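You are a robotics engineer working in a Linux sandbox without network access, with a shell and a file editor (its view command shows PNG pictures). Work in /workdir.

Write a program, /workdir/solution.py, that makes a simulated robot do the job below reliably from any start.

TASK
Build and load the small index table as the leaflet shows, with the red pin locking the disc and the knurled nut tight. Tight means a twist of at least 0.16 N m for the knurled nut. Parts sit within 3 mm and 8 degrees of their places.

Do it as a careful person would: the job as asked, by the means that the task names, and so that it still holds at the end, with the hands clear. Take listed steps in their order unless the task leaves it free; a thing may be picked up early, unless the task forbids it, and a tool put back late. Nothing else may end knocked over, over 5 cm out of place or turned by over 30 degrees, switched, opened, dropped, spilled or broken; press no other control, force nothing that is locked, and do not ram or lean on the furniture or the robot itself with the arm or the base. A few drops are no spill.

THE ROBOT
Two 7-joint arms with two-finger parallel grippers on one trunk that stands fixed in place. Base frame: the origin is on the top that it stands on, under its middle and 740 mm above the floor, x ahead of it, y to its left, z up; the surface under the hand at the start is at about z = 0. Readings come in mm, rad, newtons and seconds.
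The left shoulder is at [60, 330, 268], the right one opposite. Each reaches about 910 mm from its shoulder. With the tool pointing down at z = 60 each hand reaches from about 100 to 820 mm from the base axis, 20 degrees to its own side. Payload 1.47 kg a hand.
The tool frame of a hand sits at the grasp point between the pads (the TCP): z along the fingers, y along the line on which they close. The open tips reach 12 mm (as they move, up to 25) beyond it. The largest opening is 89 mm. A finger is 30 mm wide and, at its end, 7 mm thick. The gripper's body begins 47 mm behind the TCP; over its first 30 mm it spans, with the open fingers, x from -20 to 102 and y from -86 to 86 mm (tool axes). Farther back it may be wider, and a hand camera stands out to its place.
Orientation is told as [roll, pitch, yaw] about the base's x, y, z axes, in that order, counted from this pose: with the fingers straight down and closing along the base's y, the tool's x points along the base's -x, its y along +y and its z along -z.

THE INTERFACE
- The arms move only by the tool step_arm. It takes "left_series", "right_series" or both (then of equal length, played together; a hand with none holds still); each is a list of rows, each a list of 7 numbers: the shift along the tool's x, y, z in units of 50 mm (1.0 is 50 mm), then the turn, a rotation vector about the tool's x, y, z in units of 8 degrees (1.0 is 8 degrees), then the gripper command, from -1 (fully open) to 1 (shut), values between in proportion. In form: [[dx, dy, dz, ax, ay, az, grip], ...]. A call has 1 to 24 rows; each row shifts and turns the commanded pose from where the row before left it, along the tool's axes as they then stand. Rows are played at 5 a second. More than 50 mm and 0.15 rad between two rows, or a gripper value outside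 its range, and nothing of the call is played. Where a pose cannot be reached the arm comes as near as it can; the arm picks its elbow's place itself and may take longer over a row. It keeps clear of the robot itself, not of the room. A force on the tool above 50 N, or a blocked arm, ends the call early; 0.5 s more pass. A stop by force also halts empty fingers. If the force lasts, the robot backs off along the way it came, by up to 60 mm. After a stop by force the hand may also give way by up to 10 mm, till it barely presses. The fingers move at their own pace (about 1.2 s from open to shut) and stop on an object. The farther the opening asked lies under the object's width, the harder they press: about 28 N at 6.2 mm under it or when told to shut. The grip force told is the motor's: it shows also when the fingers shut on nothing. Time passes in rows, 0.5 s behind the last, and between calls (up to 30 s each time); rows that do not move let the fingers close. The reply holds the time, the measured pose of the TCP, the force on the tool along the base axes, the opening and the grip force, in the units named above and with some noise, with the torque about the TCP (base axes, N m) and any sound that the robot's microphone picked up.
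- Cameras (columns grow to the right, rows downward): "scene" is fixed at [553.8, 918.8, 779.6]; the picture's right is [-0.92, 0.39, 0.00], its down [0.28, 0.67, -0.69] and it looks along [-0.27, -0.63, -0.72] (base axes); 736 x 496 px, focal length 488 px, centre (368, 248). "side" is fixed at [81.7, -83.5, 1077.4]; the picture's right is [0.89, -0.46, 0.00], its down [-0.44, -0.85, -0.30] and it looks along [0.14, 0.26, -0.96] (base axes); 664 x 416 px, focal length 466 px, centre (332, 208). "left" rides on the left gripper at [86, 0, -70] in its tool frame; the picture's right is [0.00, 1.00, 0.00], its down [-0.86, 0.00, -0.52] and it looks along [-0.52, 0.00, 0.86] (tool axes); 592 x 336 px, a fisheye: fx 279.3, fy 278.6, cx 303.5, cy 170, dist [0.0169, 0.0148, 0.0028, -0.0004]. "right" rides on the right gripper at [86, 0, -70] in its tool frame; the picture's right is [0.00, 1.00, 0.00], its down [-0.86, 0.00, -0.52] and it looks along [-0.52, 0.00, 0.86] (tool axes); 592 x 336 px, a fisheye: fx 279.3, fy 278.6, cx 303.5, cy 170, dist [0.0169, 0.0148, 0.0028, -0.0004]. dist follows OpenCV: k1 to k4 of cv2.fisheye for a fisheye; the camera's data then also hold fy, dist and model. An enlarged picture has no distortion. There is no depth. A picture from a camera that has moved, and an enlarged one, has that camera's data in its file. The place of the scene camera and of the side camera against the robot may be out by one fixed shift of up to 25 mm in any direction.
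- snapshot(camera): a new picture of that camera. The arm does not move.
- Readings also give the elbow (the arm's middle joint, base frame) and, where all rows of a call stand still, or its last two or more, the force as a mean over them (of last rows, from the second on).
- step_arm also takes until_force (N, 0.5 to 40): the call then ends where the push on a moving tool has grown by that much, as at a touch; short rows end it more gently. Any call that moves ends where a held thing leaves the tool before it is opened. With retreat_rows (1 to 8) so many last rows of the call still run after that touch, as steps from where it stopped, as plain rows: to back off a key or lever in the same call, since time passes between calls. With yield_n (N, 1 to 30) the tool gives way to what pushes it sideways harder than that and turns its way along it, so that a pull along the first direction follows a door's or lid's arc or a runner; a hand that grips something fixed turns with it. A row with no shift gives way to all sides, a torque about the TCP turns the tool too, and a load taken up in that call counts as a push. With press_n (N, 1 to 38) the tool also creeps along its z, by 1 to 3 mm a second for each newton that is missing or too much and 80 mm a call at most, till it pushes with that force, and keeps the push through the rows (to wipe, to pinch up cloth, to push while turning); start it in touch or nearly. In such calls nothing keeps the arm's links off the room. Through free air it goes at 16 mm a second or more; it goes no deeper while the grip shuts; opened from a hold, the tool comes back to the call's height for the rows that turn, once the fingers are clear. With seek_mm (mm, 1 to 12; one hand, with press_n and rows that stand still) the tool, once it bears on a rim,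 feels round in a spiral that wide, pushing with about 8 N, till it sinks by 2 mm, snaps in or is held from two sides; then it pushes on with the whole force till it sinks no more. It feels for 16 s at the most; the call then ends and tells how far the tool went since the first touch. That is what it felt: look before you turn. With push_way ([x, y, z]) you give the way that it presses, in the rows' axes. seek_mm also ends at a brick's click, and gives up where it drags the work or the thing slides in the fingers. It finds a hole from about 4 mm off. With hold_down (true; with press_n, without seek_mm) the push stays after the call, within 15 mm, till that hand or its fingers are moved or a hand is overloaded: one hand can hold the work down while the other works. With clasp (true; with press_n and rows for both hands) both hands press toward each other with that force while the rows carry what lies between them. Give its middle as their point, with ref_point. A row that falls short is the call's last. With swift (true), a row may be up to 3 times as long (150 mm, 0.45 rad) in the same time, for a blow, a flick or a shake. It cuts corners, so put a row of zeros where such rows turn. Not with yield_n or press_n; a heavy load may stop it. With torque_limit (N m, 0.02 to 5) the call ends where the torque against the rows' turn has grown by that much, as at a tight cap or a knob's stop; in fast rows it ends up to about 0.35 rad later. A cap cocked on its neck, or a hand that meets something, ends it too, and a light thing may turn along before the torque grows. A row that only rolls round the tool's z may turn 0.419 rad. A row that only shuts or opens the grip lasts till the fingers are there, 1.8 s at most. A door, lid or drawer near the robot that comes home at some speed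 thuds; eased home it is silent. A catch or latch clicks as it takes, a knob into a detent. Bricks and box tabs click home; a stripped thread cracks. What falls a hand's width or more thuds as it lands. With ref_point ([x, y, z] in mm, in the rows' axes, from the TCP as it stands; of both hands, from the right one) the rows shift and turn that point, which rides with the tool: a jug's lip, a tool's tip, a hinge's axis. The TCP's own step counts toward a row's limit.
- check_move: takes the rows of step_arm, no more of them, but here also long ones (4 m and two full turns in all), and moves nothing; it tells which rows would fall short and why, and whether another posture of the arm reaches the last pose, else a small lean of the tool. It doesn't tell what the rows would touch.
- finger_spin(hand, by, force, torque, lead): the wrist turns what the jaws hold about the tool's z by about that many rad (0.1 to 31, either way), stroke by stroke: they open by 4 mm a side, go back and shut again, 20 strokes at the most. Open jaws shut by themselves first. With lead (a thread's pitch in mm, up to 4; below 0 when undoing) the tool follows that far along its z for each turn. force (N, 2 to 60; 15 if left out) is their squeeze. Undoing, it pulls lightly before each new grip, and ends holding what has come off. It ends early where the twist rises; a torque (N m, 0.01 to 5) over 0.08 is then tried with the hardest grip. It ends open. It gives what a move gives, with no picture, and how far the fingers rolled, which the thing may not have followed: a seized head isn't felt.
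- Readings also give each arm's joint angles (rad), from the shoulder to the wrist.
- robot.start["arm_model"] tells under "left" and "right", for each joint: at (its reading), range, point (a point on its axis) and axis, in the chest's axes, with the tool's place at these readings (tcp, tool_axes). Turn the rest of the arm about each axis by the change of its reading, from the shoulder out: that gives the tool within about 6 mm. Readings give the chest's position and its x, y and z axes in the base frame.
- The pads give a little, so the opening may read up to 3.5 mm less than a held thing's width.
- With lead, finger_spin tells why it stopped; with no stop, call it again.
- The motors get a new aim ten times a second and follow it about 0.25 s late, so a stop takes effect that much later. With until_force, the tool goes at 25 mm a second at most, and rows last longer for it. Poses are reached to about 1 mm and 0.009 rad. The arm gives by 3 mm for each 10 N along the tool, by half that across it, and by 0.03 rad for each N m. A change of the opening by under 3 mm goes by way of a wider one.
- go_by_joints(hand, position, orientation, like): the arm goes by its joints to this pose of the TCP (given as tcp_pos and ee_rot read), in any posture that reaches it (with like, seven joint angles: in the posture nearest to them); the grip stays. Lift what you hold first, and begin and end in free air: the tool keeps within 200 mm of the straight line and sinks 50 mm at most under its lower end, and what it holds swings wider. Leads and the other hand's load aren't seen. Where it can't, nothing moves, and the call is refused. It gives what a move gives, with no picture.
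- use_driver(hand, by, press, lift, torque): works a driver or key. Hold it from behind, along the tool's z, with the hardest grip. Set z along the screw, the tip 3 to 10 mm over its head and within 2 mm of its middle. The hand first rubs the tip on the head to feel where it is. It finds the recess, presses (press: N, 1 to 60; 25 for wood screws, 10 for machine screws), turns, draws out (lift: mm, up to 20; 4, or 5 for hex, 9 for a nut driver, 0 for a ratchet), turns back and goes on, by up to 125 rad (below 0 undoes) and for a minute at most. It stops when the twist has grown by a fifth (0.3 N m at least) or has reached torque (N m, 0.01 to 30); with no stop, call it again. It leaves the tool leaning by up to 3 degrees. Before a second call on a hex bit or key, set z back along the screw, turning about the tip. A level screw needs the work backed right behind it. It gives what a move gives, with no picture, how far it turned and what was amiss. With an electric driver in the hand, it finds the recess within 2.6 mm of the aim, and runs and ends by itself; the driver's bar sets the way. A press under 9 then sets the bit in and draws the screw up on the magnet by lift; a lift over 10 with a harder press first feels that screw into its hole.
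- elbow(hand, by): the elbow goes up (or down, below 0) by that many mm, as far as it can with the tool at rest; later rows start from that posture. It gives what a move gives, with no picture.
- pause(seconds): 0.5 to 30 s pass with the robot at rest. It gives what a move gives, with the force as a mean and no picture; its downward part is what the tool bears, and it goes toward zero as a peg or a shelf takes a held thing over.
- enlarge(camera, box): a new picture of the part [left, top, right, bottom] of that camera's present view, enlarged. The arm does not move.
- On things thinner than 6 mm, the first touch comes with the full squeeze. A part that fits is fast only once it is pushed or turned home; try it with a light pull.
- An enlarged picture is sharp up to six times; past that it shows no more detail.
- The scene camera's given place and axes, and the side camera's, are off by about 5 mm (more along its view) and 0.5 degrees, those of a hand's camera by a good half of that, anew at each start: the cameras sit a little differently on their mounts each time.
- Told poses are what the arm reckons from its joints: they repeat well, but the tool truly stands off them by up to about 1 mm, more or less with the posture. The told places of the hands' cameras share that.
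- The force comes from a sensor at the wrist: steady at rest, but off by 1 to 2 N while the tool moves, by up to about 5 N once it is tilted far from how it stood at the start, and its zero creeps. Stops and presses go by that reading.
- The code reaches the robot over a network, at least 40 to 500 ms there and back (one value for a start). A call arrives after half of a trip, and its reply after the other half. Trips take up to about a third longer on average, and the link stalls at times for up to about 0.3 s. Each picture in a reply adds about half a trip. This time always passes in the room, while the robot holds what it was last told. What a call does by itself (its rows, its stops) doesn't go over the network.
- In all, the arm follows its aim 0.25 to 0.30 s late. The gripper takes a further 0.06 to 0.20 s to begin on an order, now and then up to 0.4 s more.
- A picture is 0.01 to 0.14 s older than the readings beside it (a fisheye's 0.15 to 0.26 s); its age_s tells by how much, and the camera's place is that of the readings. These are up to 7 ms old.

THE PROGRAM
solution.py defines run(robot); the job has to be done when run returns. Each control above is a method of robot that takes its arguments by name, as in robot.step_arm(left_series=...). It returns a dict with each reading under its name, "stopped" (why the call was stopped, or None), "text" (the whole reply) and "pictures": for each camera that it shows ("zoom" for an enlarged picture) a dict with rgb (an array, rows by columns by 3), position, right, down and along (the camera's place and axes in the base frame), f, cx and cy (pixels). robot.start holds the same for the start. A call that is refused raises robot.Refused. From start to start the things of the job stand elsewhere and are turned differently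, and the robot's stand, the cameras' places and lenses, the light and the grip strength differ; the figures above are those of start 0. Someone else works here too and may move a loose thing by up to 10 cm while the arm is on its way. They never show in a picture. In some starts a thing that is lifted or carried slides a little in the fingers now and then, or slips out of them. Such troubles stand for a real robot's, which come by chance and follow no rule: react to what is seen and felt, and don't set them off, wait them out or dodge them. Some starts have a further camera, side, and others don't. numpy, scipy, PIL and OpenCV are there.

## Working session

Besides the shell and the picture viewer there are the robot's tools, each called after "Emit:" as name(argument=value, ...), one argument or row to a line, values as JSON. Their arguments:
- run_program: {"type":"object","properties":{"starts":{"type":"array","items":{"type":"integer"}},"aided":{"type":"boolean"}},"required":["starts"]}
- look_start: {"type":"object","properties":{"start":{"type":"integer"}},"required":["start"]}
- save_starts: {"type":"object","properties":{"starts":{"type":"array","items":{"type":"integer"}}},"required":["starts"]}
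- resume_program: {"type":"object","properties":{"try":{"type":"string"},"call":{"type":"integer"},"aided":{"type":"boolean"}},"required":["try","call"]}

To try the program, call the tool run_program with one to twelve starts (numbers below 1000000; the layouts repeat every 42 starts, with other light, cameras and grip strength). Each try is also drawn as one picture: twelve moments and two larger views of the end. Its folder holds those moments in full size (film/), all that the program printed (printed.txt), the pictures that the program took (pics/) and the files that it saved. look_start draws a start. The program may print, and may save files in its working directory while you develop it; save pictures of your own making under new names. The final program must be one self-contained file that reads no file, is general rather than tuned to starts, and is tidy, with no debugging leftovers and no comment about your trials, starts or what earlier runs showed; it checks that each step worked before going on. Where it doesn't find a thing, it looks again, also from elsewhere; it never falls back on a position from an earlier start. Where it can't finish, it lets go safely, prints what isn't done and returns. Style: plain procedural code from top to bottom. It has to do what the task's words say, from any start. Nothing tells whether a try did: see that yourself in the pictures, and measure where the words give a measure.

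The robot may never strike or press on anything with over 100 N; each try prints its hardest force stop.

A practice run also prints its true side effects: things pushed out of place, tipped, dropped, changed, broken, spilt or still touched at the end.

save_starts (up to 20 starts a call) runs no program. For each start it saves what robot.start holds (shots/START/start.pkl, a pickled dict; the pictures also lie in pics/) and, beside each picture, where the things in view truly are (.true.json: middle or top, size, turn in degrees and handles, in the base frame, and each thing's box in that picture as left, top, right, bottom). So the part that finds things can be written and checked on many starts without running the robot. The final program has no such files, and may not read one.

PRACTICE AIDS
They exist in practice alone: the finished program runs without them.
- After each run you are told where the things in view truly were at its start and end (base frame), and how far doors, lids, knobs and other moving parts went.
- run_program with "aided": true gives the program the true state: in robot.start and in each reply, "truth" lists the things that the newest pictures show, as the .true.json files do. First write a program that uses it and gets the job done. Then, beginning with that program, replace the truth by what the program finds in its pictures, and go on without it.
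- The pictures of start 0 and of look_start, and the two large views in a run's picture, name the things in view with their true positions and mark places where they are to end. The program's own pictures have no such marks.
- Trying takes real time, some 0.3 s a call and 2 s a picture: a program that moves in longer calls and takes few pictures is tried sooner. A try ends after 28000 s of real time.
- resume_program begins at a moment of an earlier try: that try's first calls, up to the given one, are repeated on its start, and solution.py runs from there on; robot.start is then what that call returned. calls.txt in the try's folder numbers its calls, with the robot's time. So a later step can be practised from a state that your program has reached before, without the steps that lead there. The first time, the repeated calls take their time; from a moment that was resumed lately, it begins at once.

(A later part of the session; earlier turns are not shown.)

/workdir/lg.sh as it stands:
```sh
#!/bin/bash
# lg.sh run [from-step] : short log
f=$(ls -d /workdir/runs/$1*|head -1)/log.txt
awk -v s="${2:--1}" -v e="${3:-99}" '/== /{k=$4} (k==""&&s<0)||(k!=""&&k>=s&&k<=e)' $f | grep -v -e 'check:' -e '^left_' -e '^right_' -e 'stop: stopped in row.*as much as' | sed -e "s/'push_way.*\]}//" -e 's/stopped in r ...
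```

```bash
cd /workdir && cat src/p7_act.py devrun.py build.py
```

```text
# ------------------------------------------------------------------ handling a part

def height_over(job, hand, tool):
    return told_pose(job.reply, hand)[2, 3] - tool[2, 3]


def sink(job, hand, tool, extra=0.0, step=2.0, force=8.0):
    """Goes straight down to the height of this pose, or until it touches; gives the height left."""
    here = job.aim[hand]
    move(job, hand, [shifted(here, z=tool[2, 3] + extra - here[2, 3])], step, until_force=force)
    return height_over(job, hand, tool)


def rise(job, hand, by):
    move(job, hand, [shifted(job.aim[hand], z=by)], 12)


def holds(job, plan):
    return abs(job.reply[plan.hand + "_width"] - plan.width + 1.5) < 3.2


def load_of(plan):
    return carry(plan.held, HULL[plan.thing.kind])


def forget(job, thing):
    """Gives a thing up as not being where it was thought, unless a wider look finds it."""
    map_room(job)
    if not look_again(job, thing):
        job.things = [t for t in job.things if t is not thing]


def take(job, plan):
    """Looks at the part, grips it and lifts it. False if that is to be planned anew."""
    hand, thing = plan.hand, plan.thing
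    use(job, hand)
    map_room(job)
    job.opening[hand], job.grip[hand] = plan.pick.opening, grip_command(plan.pick.opening)
    centre = middle(thing.kind, thing.place)
    view = look_at(job, hand, plan.pick.tool, centre, RADIUS[thing.kind] + 14)
    if view is None:
        job.mishaps.append((hand, plan.pick.tool))
        return False
    place, score = best_fit(view, thing.kind, around(thing.place), [5, 5, 0.5, 0.01, 0.01, 5],
                            screens_for(job, view, thing), pose(centre), 0.62)
    if score < 0.5:
        forget(job, thing)
        return False
    place = shifted(place, z=thing.place[2, 3] - place[2, 3])
    moved = np.linalg.norm(middle(thing.kind, place) - centre) > 5 or angle_between(place, thing.place) > 8
    thing.place = place
    if moved:
        return False
    tool = place @ inverse(plan.held)
    if not travel(job, hand, tool) or sink(job, hand, tool, step=4, force=6) > 2:
        job.mishaps.append((hand, plan.pick.tool))
        rise(job, hand, 30)
        return False
    job.opening[hand], job.grip[hand] = plan.width, 1.0
    stand(job, hand, 3)
    if not holds(job, plan):
        job.mishaps.append((hand, plan.pick.tool))
        let_go(job, hand, plan.width + 16)
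        return False
    job.held = thing
    measure_grip(job, plan)
    map_room(job, without=thing)
    rise(job, hand, 14)
    return True


def let_go(job, hand, opening):
    job.held = None
    set_fingers(job, hand, opening)
    rise(job, hand, 20)


def mind_the_drop(job, plan):
    """If the part has left the fingers, looks for it below them."""
    if holds(job, plan):
        return False
    thing, job.held = plan.thing, None
    here = middle(thing.kind, job.aim[plan.hand] @ plan.held) - middle(thing.kind, thing.place)
    thing.place = shifted(thing.place, *here[:2])
    print(f"The {thing.kind} slipped out of the fingers; looking for it.")
    job.opening[plan.hand], job.grip[plan.hand] = FULL_OPEN, -1.0
    forget(job, thing)
    return True


def put_down(job, plan, target):
    """Stands the held part on the bench."""
    hand, tool = plan.hand, target @ inverse(plan.held)
    arrived = travel(job, hand, tool, load_of(plan))
    if mind_the_drop(job, plan):
        return
    if not arrived and apart(target, plan.thing.place) > 1:
        job.mishaps.append((hand, plan.drop.tool))
        return put_down(job, plan, plan.thing.place)
    sink(job, hand, tool, 12, step=4, force=6)
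    sink(job, hand, tool, -2, step=1.5, force=5)
    place = told_pose(job.reply, hand) @ plan.held
    plan.thing.place = shifted(target, *(place - target)[:2, 3])
    let_go(job, hand, plan.width + 11)
    map_room(job)


def photo_of_load(job, plan):
    kind = plan.thing.kind
    return photo_of(job, plan.hand, [middle(kind, job.aim[plan.hand] @ plan.held)], min(85, RADIUS[kind] + 10))


def measure_grip(job, plan):
    """Finds how the part sits in the fingers that have just shut on it."""
    view = photo_of_load(job, plan)
    held = inverse(view.tool) @ plan.thing.place
    between = carry(held, plan.point)
    plan.held = pose(between * [1, 0, 1], plan.held[:3, :3]) @ pose(-plan.point)
    place, score = fit(view, plan.thing.kind, view.tool @ plan.held, [0.5, 1, 0.7, 0.05, 0.05, 1.5],
                       [finger_screen(view.tool, plan.width)], frame=view.tool @ pose(between))
    if score > 0.5:
        plan.held = inverse(view.tool) @ place


def measure_held(job, view, plan):
    """Follows the part if it has slid down or swung in the fingers."""
    kind, expected = plan.thing.kind, view.tool @ plan.held
    frame = level(*carry(expected, plan.point), heading(view.tool[:3, 1]) - 90)
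    screens = [finger_screen(view.tool, plan.width)]
    place, score = fit(view, kind, expected, [0.1, 0.3, 0.2, 0.03, 0.1, 0.3], screens, (0.8, 0.6, 0.5), frame)
    guesses = [shifted(expected, z=-drop) for drop in (0, 3, 6, 9, -3)]
    slid, better = best_fit(view, kind, guesses, [0.3, 0.5, 5, 0.2, 3, 1], screens, frame, 0.9)
    if better > score + 0.05:
        place, score = slid, better
    if score > 0.4:
        plan.held = inverse(view.tool) @ place
    return score


def measure_seat(job, view, step, plan):
    """Finds the part that carries the seat; False if it is not where it was."""
    host = job.fitted[step.host]
    entry = shifted(seat_of(job, step), z=step.depth)
    screens = screens_for(job, view, host)
    if job.held:
        screens.append((SHAPES[job.held.kind], view.tool @ plan.held))
    place, score = best_fit(view, host.kind, around(host.place, (3,)), [3, 3, 0.4, 0.01, 0.01, 0.7], screens,
                            pose(entry[:3, 3]), 0.6)
    seat = seat_of(job, step, place)
    if score < 0.45 or apart(seat, seat_of(job, step)) > 7:
        return False
    plan.target = seat @ inverse(seat_of(job, step)) @ plan.target
    plan.target[2, 3] = step.seat[2, 3]
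    return True


def press_home(job, plan):
    """Lowers the held part into its seat, feeling for the way in where it catches."""
    hand = plan.hand
    for force in (7, 11, 11):
        if sink(job, hand, plan.target @ inverse(plan.held), -2, force=force) < 2.6:
            return True
        if not holds(job, plan):
            return False
        measure_held(job, photo_of_load(job, plan), plan)
        if sink(job, hand, plan.target @ inverse(plan.held), -2, force=11) < 3:
            return True
        stand(job, hand, press_n=9, seek_mm=4, push_way=(-job.aim[hand][2, :3]).tolist())
    return sink(job, hand, plan.target @ inverse(plan.held), -2, force=11) < 3


def tighten(job, plan):
    """Sets the nut on its thread and spins it down until it is tight."""
    hand, tool = plan.hand, plan.target @ inverse(plan.held)
    sink(job, hand, tool, 4, step=1.5, force=5)
    for _ in range(6):
        job.reply = job.robot.finger_spin(hand=hand, by=25, force=15, torque=0.3, lead=1.25)
        job.aim[hand] = told_pose(job.reply, hand)
        if job.reply["stopped"]:
            return "twist" in job.reply["stopped"]
    return False


def insert(job, plan, step):
    """Brings the held part to its seat and lets go of it there."""
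    hand, kind = plan.hand, step.kind
    entry = shifted(plan.target, z=step.depth)[:3, 3]
    for _ in range(3):
        in_hand = middle(kind, plan.held)
        if kind == "disc":
            view = look_at(job, hand, plan.drop.tool, entry, 30, load_of(plan))
            view = view and photo_of(job, hand, [carry(job.aim[hand], in_hand)], 85)
        else:
            view = look_at(job, hand, plan.drop.tool, entry, max(28, RADIUS[kind]), load_of(plan), [in_hand])
        if mind_the_drop(job, plan):
            return False
        if view is None:
            break
        measure_held(job, view, plan)
        if kind != "disc" and not measure_seat(job, view, step, plan):
            job.base_in_doubt = True
            break
        tool = plan.target @ inverse(plan.held)
        ready = travel(job, hand, tool, load_of(plan)) and sink(job, hand, tool, step.depth + 4, step=4) < step.depth + 6
        if ready and holds(job, plan) and (tighten(job, plan) if kind == "nut" else press_home(job, plan)):
            plan.thing.place = plan.target
            let_go(job, hand, plan.drop.opening)
            return True
        rise(job, hand, max(5, step.depth + 15 - height_over(job, hand, tool)))
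    if not mind_the_drop(job, plan):
        job.mishaps.append((hand, plan.drop.tool))
        put_down(job, plan, plan.thing.place)
    return False


def is_seated(job, plan, step):
    """Looks whether the part sits where it belongs."""
    thing, centre = plan.thing, middle(plan.thing.kind, plan.target)
    map_room(job)
    view = look_at(job, plan.hand, plan.drop.tool, centre, RADIUS[thing.kind] + 8)
    if view is None:
        return True
    guesses = [shifted(plan.target, z=up) for up in (0, 4, 8)]
    place, score = best_fit(view, thing.kind, guesses, [1.5, 1.5, 2, 1, 1, 3], screens_for(job, view, thing),
                            pose(centre), 0.6)
    if score < 0.4:
        forget(job, thing)
        return False
    error = middle(thing.kind, place) - centre
    if np.linalg.norm(error[:2]) > 2.5 or error[2] > 2.5 or angle_between(place, plan.target) > 6:
        thing.place = level(*place[:3, 3], heading(place[:3, 0]))
        return False
    seat, period = seat_of(job, step), SYMMETRY.get(thing.kind, 1)
    yaw = heading(seat[:3, 0])
    yaw += (heading(place[:3, 0]) - yaw + period / 2) % period - period / 2
    thing.place, thing.seat = level(*place[:2, 3], step.seat[2, 3], yaw), step.seat
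    job.fitted[step.name] = thing
    return True


def find_base_again(job):
    """Looks for the base anew, and takes what is fitted on it along."""
    base = job.fitted["base"]
    before, job.base_in_doubt = base.place, False
    if look_again(job, base):
        for thing in [t for t in job.fitted.values() if t is not base]:
            thing.place = base.place @ inverse(before) @ thing.place


def do_step(job, step):
    """Carries out one step of the leaflet, starting it over as often as it goes wrong."""
    surveys = 0
    for _ in range(12):
        if job.base_in_doubt:
            find_base_again(job)
        loose = [t for t in job.things if t.kind == step.kind and t.seat is None]
        if not loose and surveys < 2:
            surveys += 1
            take_stock(job, survey(job, (-60, 60)[surveys % 2]))
            continue
        seat = seat_of(job, step)
        targets = [seat @ level(0, 0, 0, yaw) for yaw in range(0, 360, SYMMETRY.get(step.kind, 15))]
        loose.sort(key=lambda t: (-t.relays, apart(t.place, seat)))
        plan = next(filter(None, (choose_plan(job, t, targets, t.relays < 3) for t in loose)), None)
        if plan is None:
            return False
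        if step.kind == "disc" and not plan.relay:
            map_room(job)
            view = look_at(job, plan.hand, plan.drop.tool, carry(seat, (15, -15, 0)), 85)
            if view is None or not measure_seat(job, view, step, plan):
                job.base_in_doubt = True
                continue
        if not take(job, plan):
            continue
        if plan.relay:
            plan.thing.relays += 1
            put_down(job, plan, plan.target)
        elif insert(job, plan, step) and is_seated(job, plan, step):
            return True
    return False


def prepare(robot):
    """Looks over the bench, sets up the cameras and finds the base."""
    job = SimpleNamespace(
        robot=robot, reply=robot.start, hand=HANDS[0], held=None, things=[], fitted={}, mishaps=[],
        false_sightings=[], base_in_doubt=False, aim={h: told_pose(robot.start, h) for h in HANDS},
        grip={h: -1.0 for h in HANDS}, opening={h: FULL_OPEN for h in HANDS}, mount={h: MOUNT for h in HANDS},
        strangers=np.zeros(MAP_SIZE, np.int16))
    map_room(job)
    for hand in HANDS:
        park_by_joints(job, hand)
    for shift in (0, 60, -60):
        views = survey(job, shift)
        take_stock(job, views)
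        if any(t.kind == "base" for t in job.things):
            break
    for hand in HANDS:
        calibrate(job, hand)
    take_stock(job, views)
    for base in [t for t in job.things if t.kind == "base"]:
        base.seat, job.fitted["base"] = np.eye(4), base
    return job


def run(robot):
    job = prepare(robot)
    left = list(STEPS)
    while left and "base" in job.fitted and do_step(job, left[0]):
        print("Fitted:", left.pop(0).name)
    for hand in HANDS:
        park(job, hand)
    print("Not done: " + ", ".join(s.name for s in left) if left else "The index table is built and loaded.")
"""dev wrapper: logs, overlays and state snapshots round core.py"""
import sys,pickle,time,os,glob,traceback,builtins
sys.path.insert(0,'/workdir')
import core as C, numpy as np, cv2
np.set_printoptions(precision=2,suppress=True,linewidth=200)
S=dict(n=0,pic=0,t=0,t0=time.time(),step='prep')
def log(*a):
    with open('log.txt','a') as f: builtins.print(f"[{S['n']} {S['t']:.0f}s]",*a,file=f)
class Proxy:
    def __init__(s,r): s.r=r;s.start=r.start;s.Refused=r.Refused
    def __getattr__(s,name):
        f=getattr(s.r,name)
        def g(**k):
            S['n']+=1
            try: r=f(**k)
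            except s.Refused as e: log('REFUSED',name,str(e)[:200]);raise
            S['t']=r.get('time_s',S['t']) or S['t']
            if name=='check_move':
                if 'every row' not in r['text']: log('  check:',r['text'][:110].replace('\n',' '))
            elif name=='finger_spin' or 'seek_mm' in k or 'press_n' in k: log(' ',name,str(r['stopped']).split('):')[-1].split(';')[0],'|',' '.join(l.split('tool went')[-1] for l in r['text'].split('\n') if not l.startswith(('left_','right_','chest','time_s','stopped','left joints','right joints')))[:200],r[k.get('hand','left' if 'left_series' in k else 'right')+'_tcp_pos'])
            elif r.get('stopped') or 'heard' in r['text'].lower() or 'sound' in r['text'].lower():
                h='left' if 'left_series' in k else 'right';log('  stop:',str(r['stopped']).split(';')[0].replace('the force on the tool changed by as much as was asked','as much as')[:90],np.array(r[h+'_force']),'w',r[h+'_width'],' '.join(l for l in r['text'].split('\n') if 'ound' in l or 'heard' in l)[:100])
            return r
        return g
def overlay(v,kind,P,screens,text):
    if not hasattr(v,'ov'): v.ov=np.clip(v.image,0,255).astype(np.uint8);S['pic']+=1;v.name=f"v{S['pic']:03d}";v.nt=0;cv2.putText(v.ov,f"{v.name} {S['step']}",(4,585),0,.6,(255,255,255),1,cv2.LINE_AA)
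    for p in C.shown_edges(v,kind,P,screens)[1]: cv2.circle(v.ov,tuple(int(round(x*16)) for x in np.clip(p,-1e4,1e4)),18,(255,0,255),-1,cv2.LINE_AA,4)
    v.nt+=1;cv2.putText(v.ov,text,(4,22*v.nt),0,.7,(255,255,0),2,cv2.LINE_AA);cv2.imwrite(v.name+'.jpg',v.ov[...,::-1])
    if KEEP: pickle.dump({k:(x.round().astype(np.uint8) if k=='image' else x) for k,x in vars(v).items() if k!='ov'}|dict(kind=kind,place=P,screens=screens),open(f'{v.name}_{v.nt}.pkl','wb'))
    return v.name
KEEP=True
def wrap(name,after):
    f=getattr(C,name)
    def g(*a,**k):
        r=f(*a,**k);after(r,*a,**k);return r
    setattr(C,name,g)
def diff(A,B,kind,F=np.eye(3)):
    return F.T@(C.middle(kind,A)-C.middle(kind,B)),C.Rotation.from_matrix(F.T@A[:3,:3]@B[:3,:3].T@F).as_rotvec(degrees=True)
def install():
    C.print=lambda *a:(log('PRINT',*a))
    def bf(r,v,kind,places,spread,screens,frame,enough):
        if sys._getframe(2).f_code.co_name=='measure_held': return
        log(' ',sys._getframe(2).f_code.co_name,overlay(v,kind,r[0],screens,f'{kind} {r[1]:.2f}'),kind,f'{r[1]:.2f}',*diff(r[0],places[0],kind))
    wrap('best_fit',bf)
    mh=C.measure_held
    def held(job,v,plan):
        H=plan.held;s=mh(job,v,plan);k=plan.thing.kind
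        log('  held',overlay(v,k,v.tool@plan.held,[C.finger_screen(v.tool,plan.width)],f'held {s:.2f}'),f'{s:.2f}',*diff(plan.held,H,k),'w',job.reply[plan.hand+'_width']);return s
    C.measure_held=held
    mg=C.measure_grip
    def grp(job,plan):
        H=plan.held;mg(job,plan);log('  grip',*diff(plan.held,H,plan.thing.kind),'w',job.reply[plan.hand+'_width'])
    C.measure_grip=grp
    def cp(p,job,t,targets,may):
        log(' plan',t.kind,C.middle(t.kind,t.place)[:2].round(),'NONE' if p is None else f"{p.hand} relay={p.relay} w={p.width} pick {C.polar(p.hand,p.pick.tool)[[0,1,3,5]].round()} c={p.pick.cost:.1f} drop {C.polar(p.hand,p.drop.tool)[[0,1,3,5]].round()} c={p.drop.cost:.1f} price={p.price:.1f} held={p.held[[0,2],3].round(1)}")
    wrap('choose_plan',cp)
    wrap('sink',lambda r,job,h,tool,extra=0,**k:log(f'  sink to {extra} left {r:.1f} xy',(C.told_pose(job.reply,h)-tool)[:2,3],'F',np.array(job.reply[h+'_force'])))
    wrap('move',lambda r,job,h,poses,*a,**k:None if r or k else log('  MOVE SHORT',h,C.polar(h,poses[-1]).round(),C.polar(h,job.aim[h]).round(),np.array(job.reply[h+'_joint angles']),job.reply['stopped']))
    wrap('calibrate',lambda r,job,h:log('cal',h,(job.mount[h]-C.MOUNT)[:3,3],C.Rotation.from_matrix(C.MOUNT[:3,:3].T@job.mount[h][:3,:3]).as_rotvec(degrees=True)))
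    def ts(r,job,views):
        log('stock',' '.join(f'{t.kind}({t.place[0,3]:.0f},{t.place[1,3]:.0f})' for t in job.things if t.seat is None),'MISSING',[k for k,c in C.COUNT.items() if sum(t.kind==k for t in job.things)<c])
        pickle.dump([C.SimpleNamespace(**{**vars(v),'image':v.image.round().astype(np.uint8)}) for v in views],open(f"survey{S['n']}.pkl",'wb'))
    wrap('take_stock',ts)
    def det(r,v,kinds):
        if sys._getframe(2).f_code.co_name=='look_again':
            log('  wide',overlay(v,'bush',C.level(0,0,-900),(),str(kinds)),[(round(s,2),k,P[:3,3].round()) for s,k,P in C.best_guesses(r)])
    wrap('detect',det)
    for n in('take','insert','is_seated','look_again'): wrap(n,lambda r,*a,n=n,**k:None if r else log(' FAIL',n))
def main(robot,resume=None,upto=99):
    install();robot=Proxy(robot);k0=0
    if resume:
        job,k0,S['n']=pickle.load(open(resume,'rb'));job.robot=robot;C.map_room(job)
    else: job=C.prepare(robot)
    done=k0
    try:
        for k in range(k0,min(upto,len(C.STEPS))):
            st=C.STEPS[k];S['step']=st.name;log(f'== {k} {st.name}')
            pickle.dump((C.SimpleNamespace(**{a:b for a,b in vars(job).items() if a not in('robot','heights')}),k,S['n']),open(f'state{k}.pkl','wb'))
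            if not C.do_step(job,st): break
            done=k+1
        for h in C.HANDS: C.park(job,h)
    except Exception: log(traceback.format_exc());print(traceback.format_exc()[-100:])
    print('done',done,'real',round(time.time()-S['t0']));log('END done',done)
import glob
open('/workdir/core.py','w').write(''.join(open(f).read() for f in sorted(glob.glob('/workdir/src/p*.py'))))
```

```bash
cd /workdir && grep -c -e slipped runs/01[45]_start*/log.txt; grep -h -B7 -A5 -e slipped runs/015_start*/log.txt | cut -c1-170 | head -90; cat st.py | head -40; python3 st.py 015
```

```text
runs/014_start0/log.txt:0
runs/014_start2/log.txt:1
runs/015_start0/log.txt:1
runs/015_start1/log.txt:0
runs/015_start10/log.txt:1
runs/015_start12/log.txt:1
runs/015_start3/log.txt:1
runs/015_start4/log.txt:0
runs/015_start5/log.txt:0
runs/015_start6/log.txt:0
runs/015_start7/log.txt:1
runs/015_start9/log.txt:0
[431 958s] == 13 test piece 2
[433 958s]  plan piece [230. -54.] right relay=False w=12 pick [324.  58. 270.   0.] c=0.0 drop [630.  62. 118.   0.] c=0.0 price=0.0 held=[-0.  34.9]
[436 962s]   take v047 piece 0.99 [ 0.2  -1.24 -0.15] [-0.   0.   0.8]
[438 968s]   sink to 0 left 0.6 xy [-0.23  0.16] F [ 0.5 -1.1  0.4]
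[440 969s]   grip [-0.31 -0.65  0.32] [-0.    0.    0.09] w 12.0
[443 975s]   stop: stopped in row 14 (right hand): the held thing left the tool [-0.8 -0.9  0.7] w 0.0 
[443 975s]   MOVE SHORT right [608.  66. 155. 114.   0.   0.] [472.  62. 187. 189.   0.  -0.] [-0.67 -0.4   1.64  2.09  0.45  1.07 -0.49] stopped in row 14 (right hand): 
[443 975s] PRINT The piece slipped out of the fingers; looking for it.
[450 996s]   wide v048 [(np.float64(0.92), 'piece', array([304.,  82.,   0.]))]
[450 996s]  FAIL insert
[452 996s]  plan piece [304.  82.] left relay=False w=12 pick [357. -47. 135. -12.] c=0.0 drop [331. -19. 198. -12.] c=0.0 price=2.9 held=[-5.1 39.4]
[455 1001s]   take v049 piece 0.99 [-0.42 -0.14 -0.08] [0.   0.   0.31]
[457 1007s]   sink to 0 left -0.9 xy [-0.38 -0.51] F [-0.2 -0.6  0.3]
--
[448 817s]   grip [-0.89 -0.16 -1.25] [-0.    0.    0.01] w 33.2
[453 826s]   held v050 1.00 [-0.02 -0.02 -0.03] [-0.  0.  0.] w 33.2
[453 826s]   measure_seat v050 base 0.94 [-0.22  0.57  0.17] [-0.    0.   -0.14]
[455 830s]   sink to 19 left 18.7 xy [0.5  0.06] F [ 0.1 -0.1 -1.3]
[456 831s]   stop: stopped in row 5 (left hand): as much as [-0.4  0.3 -0.1] w 33.2 
[456 831s]   sink to 4 left 15.0 xy [0.5  0.06] F [-0.4  0.3 -0.1]
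[457 851s]   finger_spin the grip shut on nothing | fingers rolled: 1.745 strokes: 2 [312.5, 232.7, 137.5]
[461 856s] PRINT The nut slipped out of the fingers; looking for it.
[464 863s]   wide v051 []
[465 863s]   check: left hand would fall short: row 13 (row 13: joint 6, 7 at its end (1 is at the shoulder); short by 6.0 mm and 
[468 867s]   wide v052 []
[468 867s]  FAIL look_again
[468 867s]  FAIL insert
--
[419 952s]   grip [-0.34 -0.26  0.35] [0.   0.   0.04] w 33.1
[424 960s]   held v051 0.99 [-0.02  0.03 -0.06] [-0.  0. -0.] w 33.1
[424 960s]   measure_seat v051 base 0.89 [0.43 0.44 0.17] [-0.   -0.    0.25]
[426 964s]   sink to 19 left 18.7 xy [ 0.17 -0.27] F [-0.1 -0.3 -1.1]
[427 966s]   stop: stopped in row 6 (left hand): as much as [-0.4  0.   0.6] w 33.1 
[427 966s]   sink to 4 left 14.6 xy [ 0.47 -0.87] F [-0.4  0.   0.6]
[428 989s]   finger_spin the grip shut on nothing | fingers rolled: 5.061 strokes: 2 [258.5, 223.0, 121.7]
[432 996s] PRINT The nut slipped out of the fingers; looking for it.
[439 1019s]   wide v052 []
[440 1019s]   check: right hand would fall short: row 10 (row 10: the arm would meet the robot's body; short by 5.0 mm and 0.087 ra
[443 1023s]   wide v053 []
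[443 1023s]  FAIL look_again
[443 1023s]  FAIL insert
--
[572 1144s] == 16 sensor arm
[574 1144s]  plan arm [ 396. -246.] right relay=False w=24 pick [341.   9.  81.   0.] c=0.4 drop [420.  65. 187.   0.] c=0.4 price=0.8 held=[-28.   28.9]
[577 1148s]   take v072 arm 0.94 [ 0.46 -0.37 -0.49] [-0.   -0.   -0.15]
[579 1154s]   sink to 0 left 0.4 xy [-0.24 -0.02] F [ 0.3 -0.4  0.3]
[581 1155s]   grip [-0.9   0.54  0.74] [0.   0.01 0.33] w 24.0
[584 1160s]   stop: stopped in row 11 (right hand): the held thing left the tool [ 0.1 -0.1  0.2] w 0.0 
[584 1160s]   MOVE SHORT right [370.  65. 158. 188.   0.   0.] [351.  28.  87. 118.  -0.   0.] [-0.53 -0.28  1.07  2.64  0.4   0.67  0.79] stopped in row 11 (right hand):
[584 1160s] PRINT The arm slipped out of the fingers; looking for it.
[587 1164s]   wide v073 [(np.float64(0.98), 'arm', array([ 377., -196.,   -0.]))]
[587 1164s]  FAIL insert
[589 1164s]  plan arm [ 377. -196.] right relay=False w=24 pick [350.  18. 105.   0.] c=1.0 drop [420.  65. 187.  -0.] c=0.4 price=1.4 held=[-28.   28.9]
[592 1169s]   take v074 arm 0.91 [ 0.03  0.72 -0.38] [ 0.    0.   -0.22]
[594 1175s]   sink to 0 left 0.0 xy [-0.25 -0.41] F [ 0.4 -0.3  0.2]
--
[223 437s]   take v022 spacer 0.98 [ 1.98 -0.89  0.23] [ 0. -0. -0.]
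[225 444s]   sink to 0 left -0.6 xy [0.21 0.69] F [-0.6 -0.1  0.1]
[227 446s]   grip [ 0.96 -0.23 -1.32] [ 0.   -0.   -0.02] w 27.6
[231 451s]   held v023 0.97 [-0.04  0.02 -0.1 ] [0. 0. 0.] w 27.6
[231 451s]   measure_seat v023 base 0.68 [ 0.79 -1.26 -0.04] [0.   0.   0.09]
[232 454s]   stop: stopped in row 7 (left hand): the held thing left the tool [-0.8 -0.1  0.3] w 0.0 
[232 454s]   MOVE SHORT left [404. -64. 138.  87.   0.   0.] [404. -64. 138.  86.   0.   0.] [-0.64  0.4   1.8   2.4  -0.5   0.91 -1.25] stopped in row 7 (left hand): the
[236 458s] PRINT The spacer slipped out of the fingers; looking for it.
[243 480s]   wide v024 []
[246 484s]   wide v025 []
[246 484s]  FAIL look_again
[246 484s]  FAIL insert
[267 521s] stock nest(264,-202) arm(431,-151) disc(372,248) nest(224,-312) sensor(541,-354) nut(56,166) nest(441,-11) nest(304,-292) cover(327,446) piece(504,-298) piece(
import re,sys,glob,numpy as np
np.set_printoptions(precision=1,suppress=True,linewidth=200)
R={}
for f in sorted(glob.glob(f'/workdir/runs/{sys.argv[1]}*/log.txt')):
    L=open(f).read().split('\n');st=f.split('start')[1].split('/')[0];cur=None
    for l in L:
        m=re.search(r'plan (\w+) .*?\] (left|right) relay=False.*drop \[(.*?)\]',l)
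        if m: cur=dict(st=st,hand=m[2][0],drop=np.fromstring(m[3],sep=' '),sinks=[],seek=[],seat=None,grip=None,seated=None);R.setdefault(m[1],[]).append(cur)
        if cur is None: continue
        vec=lambda s:np.fromstring(s,sep=' ')
        m=re.search(r'sink to (-2|4) left (\S+) xy \[(.*?)\] F \[(.*?)\]',l)
        if m: cur['sinks'].append((float(m[2]),vec(m[3]),vec(m[4])))
        m=re.search(r'first touch: \[(.*?)\]',l)
        if m: cur['seek'].append(np.array(eval(m[1])))
        m=re.search(r'grip \[(.*?)\]',l)
        if m: cur['grip']=vec(m[1])
        m=re.search(r'measure_seat \S+ \S+ (\S+) \[(.*?)\]',l)
        if m and cur['seat'] is None: cur['seat']=(float(m[1]),vec(m[2]))
        m=re.search(r'is_seated v\S+ \S+ (\S+) \[(.*?)\]',l)
        if m: cur['seated']=(float(m[1]),vec(m[2]))
for k,C in R.items():
    C=[c for c in C if c['sinks']];bad=[c for c in C if c['sinks'][0][0]>(11 if k=='nut' else 2.6)]
    S=np.array([c['seated'][1] for c in C if c['seated']]);G=np.array([c['grip'] for c in C if c['grip'] is not None])
    print(k,len(C),'caught',len(bad),'first',np.array([c['sinks'][0][0] for c in C])[:14],'seated z',S[:,2].mean().round(1),S[:,2].std().round(1),'minscore',min(c['seated'][0] for c in C if c['seated']),'grip',G.mean(0),G.std(0))
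    for c in bad if len(sys.argv)>2 else []:
        yaw=np.radians(c['drop'][1]+c['drop'][2]);X=np.array([[-np.cos(yaw),-np.sin(yaw)],[-np.sin(yaw),np.cos(yaw)]])
        print('    ',c['st'],c['hand'],c['drop'][[0,2,3]].astype(int),[s[0] for s in c['sinks']][:4],'xy',X@c['sinks'][0][1],'seek',*[X@s[:2] for s in c['seek'][:2]],'grip',c['grip'],'end',X@c['seated'][1][:2] if c['seated'] else None)
block 10 caught 6 first [ 7.6 -0.1  8.1  8.4  8.   8.8  0.6  1.   7.8  0.9] seated z 0.8 0.5 minscore 0.99 grip [ 0.  -0.1 -0.4] [0.8 0.2 0.8]
bearing 10 caught 2 first [ 0.7 -0.   2.   1.  38.   0.9  0.6  0.6 47.8  0.8] seated z 0.4 0.6 minscore 0.92 grip [-0.2 -0.1 -0.3] [0.7 0.3 1. ]
bush 12 caught 10 first [14.6 14.8 14.9 14.4 14.7  6.8 15.3  1.1 14.8 14.  14.7  1.1] seated z 0.0 1.4 minscore 0.57 grip [-0.  -0.1  0. ] [0.8 0.3 0.5]
spacer 10 caught 5 first [ 0.5  0.3 44.1  0.8 61.5 45.7 44.2  0.2 44.3  0.8] seated z 0.0 0.5 minscore 0.92 grip [-0.8 -0.1  0.1] [1.  0.2 0.7]
disc 9 caught 4 first [ 1.   0.6 20.1  1.3 45.3 46.4  1.5  1.3 28.5] seated z 0.3 0.3 minscore 0.94 grip [ 0.6  0.  -0.7] [0.8 0.3 0.5]
pin 11 caught 4 first [-1.3 -0.9  1.  14.7 21.  21.2 -1.  -1.9  9.9 -0.7 -1.6] seated z 0.5 3.1 minscore 0.29 grip [ 0.3  0.  -0.2] [1.  0.4 0.9]
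cover 9 caught 4 first [ 0.5  4.8  0.8  4.3  0.6  6.5 -0.1 -0.2  5.5] seated z 0.2 0.7 minscore 0.98 grip [-0.4 -0.1 -0.1] [0.7 0.2 0.4]
nut 9 caught 3 first [ 8.6  8.  15.  14.6  8.4  7.6 14.3  8.6  8.6] seated z 0.4 0.3 minscore 0.93 grip [-0.  -0.  -0.1] [0.4 0.2 0.6]
nest 25 caught 2 first [-0.6  3.1  1.2  0.  -0.4 -0.1  0.1 -0.2  6.9  0.6 -0.4 -0.  -0.3 -0.5] seated z 0.2 0.4 minscore 1.0 grip [ 0.1 -0.  -0.3] [0.7 0.3 0.5]
piece 26 caught 5 first [-1.  -0.8  0.2  0.3 -0.4 -0.2  0.5  0.2 -0.7 -0.2  3.3  0.7 -0.6 -0.3] seated z 1.0 0.8 minscore 0.76 grip [-0.3 -0.1 -0.6] [0.7 0.5 0.6]
arm 6 caught 1 first [25.9  0.5  0.6  0.1  0.2  0.3] seated z -0.1 0.4 minscore 0.97 grip [-0.1 -0.1  0.1] [0.6 0.5 0.8]
sensor 6 caught 1 first [-2.4 -2.4 -1.3 -1.9 15.7 -1.9] seated z -1.5 0.2 minscore 1.0 grip [-0.1 -0.1 -0.3] [0.5 0.4 0.4]
```

View /workdir/start0/pics/000_scene.png

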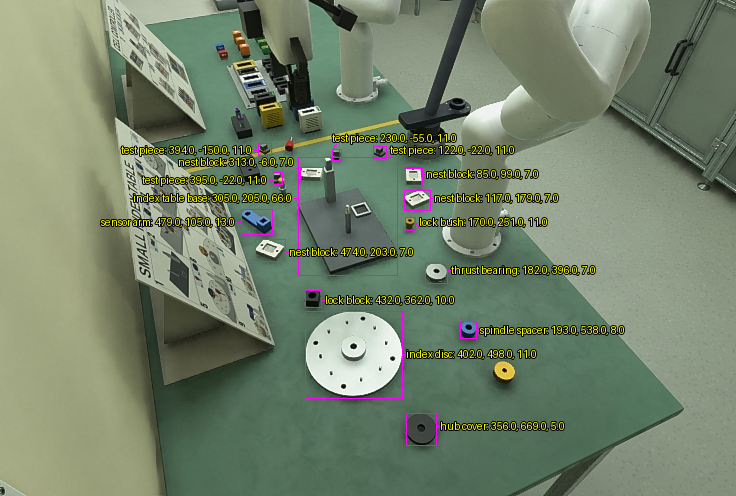

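```bash
cd /workdir && grep -h -e "TRIAL A" -e "TRIAL - " runs/016_start*/log.txt | cut -c1-150; grep -h -A3 "step_arm" runs/016_start3/log.txt | grep step_arm | head -5 | cut -c1-260; W=150 ./lg.sh 015_start7 205 232
```

```text
[151 366s] TRIAL - off [ 0.59 -0.04] h0 10.8 h1 10.8 h2 -0.5 t 0 moved [0. 0.] F [-0.2 -0.3  0.1] pivot 2.9 (0.97)
[160 383s] TRIAL - off [0.44 0.4 ] h0 10.2 h1 10.2 h2 -0.2 t 0 moved [0. 0.] F [-0.2 -0.6  0. ] pivot 2.8 (0.87)
[223 505s] TRIAL A off [-0.16  0.51] h0 14.0 h1 -0.1 h2 -0.2 t 5 moved [-0.3  0.3] F [-0.5 -1.2  0.6] pivot 3.2 (0.77)
[290 640s] TRIAL A off [ 0.61 -0.23] h0 14.0 h1 0.1 h2 0.0 t 5 moved [0.2 0.7] F [-0.5 -0.2  0.8] pivot 0.1 (0.80)
[355 767s] TRIAL A off [-0.42  0.95] h0 13.7 h1 -0.1 h2 -0.1 t 5 moved [-0.4 -0.3] F [-0.4 -0.4  1. ] pivot 3.1 (0.79)
[167 337s] TRIAL A off [0.91 0.09] h0 14.3 h1 0.1 h2 -0.0 t 5 moved [0.  0.4] F [0.6 0.1 0.8] pivot 3.0 (0.78)
[186 368s] TRIAL - off [-0.37 -0.27] h0 10.3 h1 10.3 h2 -0.1 t 0 moved [0. 0.] F [ 0.3 -0.4 -0.2] pivot 3.5 (0.97)
[222 428s] TRIAL A off [0.42 0.24] h0 13.7 h1 -0.2 h2 -0.3 t 4 moved [-0.1 -0.8] F [-0.1 -0.3  1.3] pivot 1.2 (0.80)
[123 248s] TRIAL A off [-0.52  0.64] h0 14.1 h1 0.4 h2 0.3 t 7 moved [ 2.7 -0.3] F [-0.1  0.6  1. ] pivot 1.5 (0.80)
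[132 262s] TRIAL - off [-0.56  0.64] h0 11.4 h1 11.4 h2 -0.4 t 0 moved [0. 0.] F [ 0.   0.  -0.1] pivot 0.2 (0.98)
[175 328s] TRIAL - off [-0.08  0.45] h0 10.8 h1 10.8 h2 0.6 t 0 moved [0. 0.] F [ 0.   0.  -0.3] pivot 2.9 (0.95)
[184 342s] TRIAL - off [-0.58 -0.12] h0 10.6 h1 10.6 h2 -0.7 t 0 moved [0. 0.] F [ 0.   0.1 -0.3] pivot 1.9 (0.99)
[203 372s] TRIAL - off [-0.15  0.63] h0 10.5 h1 10.5 h2 -0.3 t 0 moved [0. 0.] F [-0.1  0.1 -0.1] pivot 1.6 (0.98)
[242 439s] TRIAL A off [ 0.44 -0.28] h0 13.4 h1 -0.7 h2 -0.7 t 7 moved [0.1 2.8] F [-0.2  0.2  1.1] pivot 4.6 (0.87)
[251 453s] TRIAL - off [0.07 0.5 ] h0 10.7 h1 10.7 h2 0.2 t 0 moved [0. 0.] F [ 0.   0.1 -0.3] pivot 2.5 (0.95)
[260 467s] TRIAL - off [-0.3  -0.31] h0 11.0 h1 11.0 h2 -0.0 t 0 moved [0. 0.] F [ 0.   0.3 -0.2] pivot 1.9 (0.96)
[269 481s] TRIAL - off [0.37 0.54] h0 11.4 h1 11.4 h2 -0.2 t 0 moved [0. 0.] F [ 0.   0.1 -0.5] pivot 2.0 (0.97)
[292 517s] TRIAL - off [-0.74  0.03] h0 11.5 h1 11.5 h2 5.1 t 0 moved [0. 0.] F [0.  0.2 0. ] pivot 17.0 (0.51)
[301 531s] TRIAL - off [-0.1   0.63] h0 10.7 h1 10.7 h2 0.4 t 0 moved [0. 0.] F [-0.1  0.2 -0.1] pivot 1.9 (0.93)
[336 581s] TRIAL - off [-0.55  0.44] h0 10.1 h1 10.1 h2 0.2 t 0 moved [0. 0.] F [-0.2  0.2 -0.4] pivot 3.1 (0.96)
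[124 254s] TRIAL A off [-0.77 -0.2 ] h0 13.6 h1 -0.5 h2 -0.5 t 10 moved [ 0.8 -0.4] F [-0.2  0.3  0.6] pivot 3.7 (0.82)
[198 364s] TRIAL A off [ 0.01 -0.73] h0 13.9 h1 0.0 h2 0.0 t 5 moved [ 0.5 -0.1] F [-0.1  0.1  0.6] pivot 2.8 (0.77)
[217 394s] TRIAL - off [-0.63  0.03] h0 11.2 h1 11.2 h2 -0.5 t 0 moved [0. 0.] F [-0.1  0.3 -0.5] pivot 3.8 (0.84)
[226 408s] TRIAL - off [-0.6  -0.85] h0 11.1 h1 11.1 h2 -0.3 t 0 moved [0. 0.] F [-0.2  0.1 -0.3] pivot 2.2 (0.95)
[235 422s] TRIAL - off [-0.09  0.39] h0 11.9 h1 11.9 h2 -0.5 t 0 moved [0. 0.] F [-0.2  0.3 -0.4] pivot 0.8 (0.95)
[244 435s] TRIAL - off [0.05 0.49] h0 10.4 h1 10.4 h2 0.4 t 0 moved [0. 0.] F [-0.3  0.3 -0.5] pivot 3.1 (0.84)
[293 510s] TRIAL - off [ 0.46 -0.07] h0 10.8 h1 10.8 h2 0.2 t 0 moved [0. 0.] F [ 0.   0.3 -0.3] pivot 3.4 (0.83)
[87 196s]   step_arm  it sank and bears again, or is held from two sides |  since the first touch: [0.9, 4.8, -7.9] [266.5, -19.2, 49.0]
[121 247s]   step_arm  it sank and bears again, or is held from two sides |  since the first touch: [2.6, -0.4, -13.6] [266.9, -21.1, 63.5]
[192 356s]   step_arm  it sank and bears again, or is held from two sides |  since the first touch: [-0.9, 0.5, -13.8] [264.8, -20.9, 62.9]
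[240 437s]   step_arm  it sank and bears again, or is held from two sides |  since the first touch: [-0.1, 2.7, -13.9] [264.7, -19.2, 62.4]
```

```bash
cd /workdir && cat lg.sh ov.py viz.py ed.py t3.py; ls runs/015_start7 | head -100 | tr '\n' ' '; du -sh runs; df -h . | tail -1
```

```text
#!/bin/bash
# lg.sh run [from-step] : short log
f=$(ls -d /workdir/runs/$1*|head -1)/log.txt
awk -v s="${2:--1}" -v e="${3:-99}" '/== /{k=$4} (k==""&&s<0)||(k!=""&&k>=s&&k<=e)' $f | grep -v -e 'check:' -e '^left_' -e '^right_' -e 'stop: stopped in row.*as much as' | sed -e "s/'push_way.*\]}//" -e 's/stopped in row [0-9]* ([a-z]* hand)//' -e 's/; the commanded pose is now the measured one//' -e 's/  */ /g' -e 's/\[ /[/g' -e 's/ \]/]/g' | cut -c1-${W:-170}
import sys,cv2,numpy as np,glob
# ov.py run cols size n1 n2 ... -> pics/ov.png
d=glob.glob('/workdir/runs/'+sys.argv[1]+'*')[0];c=int(sys.argv[2]);s=int(sys.argv[3])
I=[cv2.resize(cv2.imread(f'{d}/v{int(n):03d}.jpg'),(s,s),interpolation=cv2.INTER_AREA) for n in sys.argv[4:]]
while len(I)%c:I.append(I[0]*0)
cv2.imwrite('/workdir/pics/ov.png',np.vstack([np.hstack(I[i:i+c]) for i in range(0,len(I),c)]))
from col import *
def draw(v,kind,P,screens=(),zoom=None,size=300):
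    im=np.clip(v.image,0,255).astype(np.uint8);_,u,_=shown_edges(v,kind,P,screens);s=1;o=np.zeros(2)
    if zoom:
        c=project(v,middle(kind,P)[None])[0];h=int(zoom*RADIUS[kind]*v.focal/apart(v.camera,P));o=c.round()-h
        im=cv2.getRectSubPix(im,(2*h+1,2*h+1),tuple(float(x) for x in c.round()))
    s=size/im.shape[0];im=cv2.resize(im,(size,size),interpolation=cv2.INTER_CUBIC if s>1 else cv2.INTER_AREA)
    for p in (u-o+.5)*s-.5: cv2.circle(im,tuple(int(round(x*16)) for x in np.clip(p,-1e4,1e4)),14,(255,0,255),-1,cv2.LINE_AA,4)
    return im
def sheet(ims,out,cols=5):
    ims=list(ims)
    while len(ims)%cols: ims.append(ims[0]*0)
    cv2.imwrite(out,np.vstack([np.hstack(ims[i:i+cols]) for i in range(0,len(ims),cols)])[...,::-1])

def loadv(run,n,k=1):
    d=pickle.load(open(glob.glob(f'/workdir/runs/{run}*')[0]+f'/v{n:03d}_{k}.pkl','rb'));v=SimpleNamespace(**d);v.image=v.image.astype(np.float32);return v
def sub(f,*pairs):
    f='/workdir/'+f;s=open(f).read()
    for a,b in zip(pairs[::2],pairs[1::2]):
        assert s.count(a)==1,(s.count(a),a)
        s=s.replace(a,b)
    open(f,'w').write(s)
def func(f,name,text):
    import re
    f='/workdir/'+f;s=open(f).read();m=re.search(r'^def '+name+r'\(.*?(?=^\S|\Z)',s,re.S|re.M)
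    a=m.start();n=re.search(r'\n\n\n(?=\S)|\Z',s[a:]);b=a+n.start()
    open(f,'w').write(s[:a]+text.strip('\n')+(s[b:] or '\n'))
from viz import *
import core,time,sys
np.set_printoptions(precision=1,suppress=True,linewidth=200)
core.reachable=lambda *a,**k:True
def why(job,hand,tool,opening):
    groups=[carry(tool,p) for p in gripper_points(opening)]+[wrist_place(hand,tool)+BALL]
    return [round(float((heights_under(job,p)[:,0]-(p[:,2]-r+.6)).max()),1) for p,r in zip(groups,(0,.5,1,1,1))]
for k in map(int,sys.argv[1:]):
    T,st=pickle.load(open(f'pics/room{k}.pkl','rb'));T0=time.time()
    job=SimpleNamespace(things=[new_thing(t.kind,t.place) for t in T],strangers=st,fitted={},mishaps=[],hand='left')
    b=[t for t in job.things if t.kind=='base'][0];b.seat=np.eye(4);job.fitted['base']=b
    for s in STEPS:
        t=[t for t in job.things if t.kind==s.kind and t.seat is None][0];seat=seat_of(job,s)
        tg=[seat@level(0,0,0,y) for y in range(0,360,SYMMETRY.get(s.kind,15))]
        for n in range(4):
            t0=time.time();p=choose_plan(job,t,tg,n<3)
            if p is None:
                print(k,s.name,'NONE',t.place[:2,3]);map_room(job,t)
                for nm in('pick','drop'):
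                  R=[]
                  for h in HANDS:
                    for g in grasps(t):
                      for tl in ([g.tool] if nm=='pick' else [q@inverse(t.place)@g.tool for q in tg[:4]]):
                        if reach_cost(h,tl)<99:
                            y=why(job,h,tl,g.width+(11 if nm=='pick' else 2*g.gap));R.append((max(y),y,h,polar(h,tl).round()))
                  R.sort(key=lambda r:r[0]);print('   ',nm,len(R),R[:1])
            elif p.relay or p.price>4.5 or n: print(k,s.name,f"{p.hand} relay={p.relay} w={p.width} pick {polar(p.hand,p.pick.tool)[[0,1,3,5]].round()} c={p.pick.cost:.1f} drop {polar(p.hand,p.drop.tool)[[0,1,3,5]].round()} c={p.drop.cost:.1f} price={p.price:.1f} held={p.held[[0,2],3]}",round(time.time()-t0,1))
            if p: job.hand=p.hand
            if p and p.relay: t.place=p.target
            else: break
        t.place=seat;t.seat=s.seat;job.fitted[s.name]=t
    print('time',round(time.time()-T0))
calls.txt film film.png log.txt pics printed.txt solution.py state0.pkl state1.pkl state2.pkl state3.pkl survey23.pkl survey267.pkl survey291.pkl survey64.pkl v001.jpg v001_1.pkl v002.jpg v002_1.pkl v002_2.pkl v003.jpg v003_1.pkl v004.jpg v004_1.pkl v005.jpg v005_1.pkl v006.jpg v006_1.pkl v006_2.pkl v007.jpg v007_1.pkl v008.jpg v008_1.pkl v009.jpg v009_1.pkl v010.jpg v010_1.pkl v011.jpg v011_1.pkl v012.jpg v012_1.pkl v013.jpg v013_1.pkl v014.jpg v014_1.pkl v014_2.pkl v015.jpg v015_1.pkl v016.jpg v016_1.pkl v017.jpg v017_1.pkl v018.jpg v018_1.pkl v019.jpg v019_1.pkl v019_2.pkl v020.jpg v020_1.pkl v021.jpg v021_1.pkl v022.jpg v022_1.pkl v023.jpg v023_1.pkl v023_2.pkl v024.jpg v024_1.pkl v025.jpg v025_1.pkl 3.4G	runs
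/dev/vda        252G  4.9G   77G   6% /
```

```bash
cd /workdir && python3 ov.py 015_start7 3 480 23 24 25 && W=150 ./lg.sh 014_start2 | grep -B6 -A6 slipped
```

```text
[680 1718s] FAIL is_seated
[682 1718s] plan piece [303. 32.] right relay=False w=11.2 pick [436. 56. 215. 0.] c=0.0 drop [437. 56. 215. 0.] c=0.0 price=0.0 held=[0. 34.9]
[685 1721s] take v080 piece 0.98 [-0.24 0.1 0.15] [0. 0. 0.49]
[687 1728s] sink to 0 left -0.6 xy [-0.37 -0.48] F [0.5 -0.3 0.9]
[691 1733s] stop: : the held thing left the tool; the commanded pose is now the [1.3 0.4 2.3] w 0.0 
[691 1733s] MOVE SHORT right [397. 52. 155. 219. 0. 0.] [437. 56. 110. 216. 0. -0.] [0.47 0.08 0.51 2.33 -0.06 0.74 -0.57] : the held thing left the t
[691 1733s] PRINT The piece slipped out of the fingers; looking for it.
[698 1755s] wide v081 []
[701 1760s] wide v082 []
[701 1760s] FAIL look_again
[701 1760s] Traceback (most recent call last):
 File "/workdir/devrun.py", line 75, in main
 if not C.do_step(job,st): break
```

View /workdir/pics/ov.png

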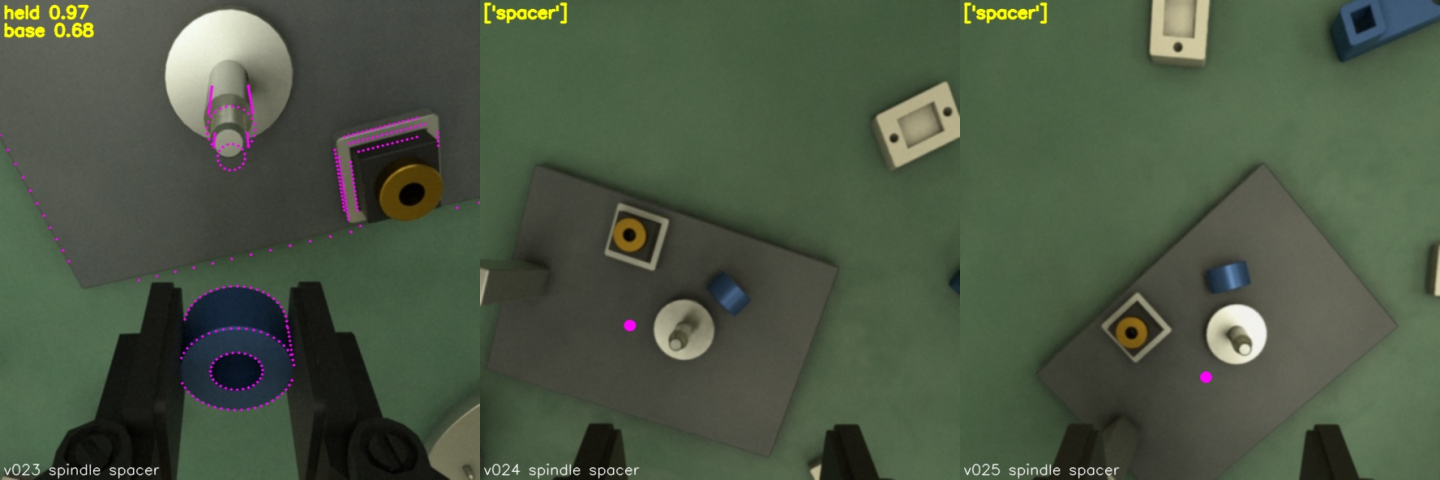

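```bash
cd /workdir && python3 - <<'E'
import cv2,numpy as np,glob
F=['runs/014_start2/v081.jpg','runs/014_start2/v082.jpg','runs/015_start10/v051.jpg','runs/015_start12/v052.jpg']+[sorted(glob.glob(f'runs/015_start{k}/v*.jpg'))[-8] for k in (1,4)]
I=[cv2.resize(cv2.imread(f),(500,500),interpolation=cv2.INTER_AREA) for f in F]
cv2.imwrite('pics/ov.png',np.vstack([np.hstack(I[:3]),np.hstack(I[3:])]))
E
```

```text
(no output)
```

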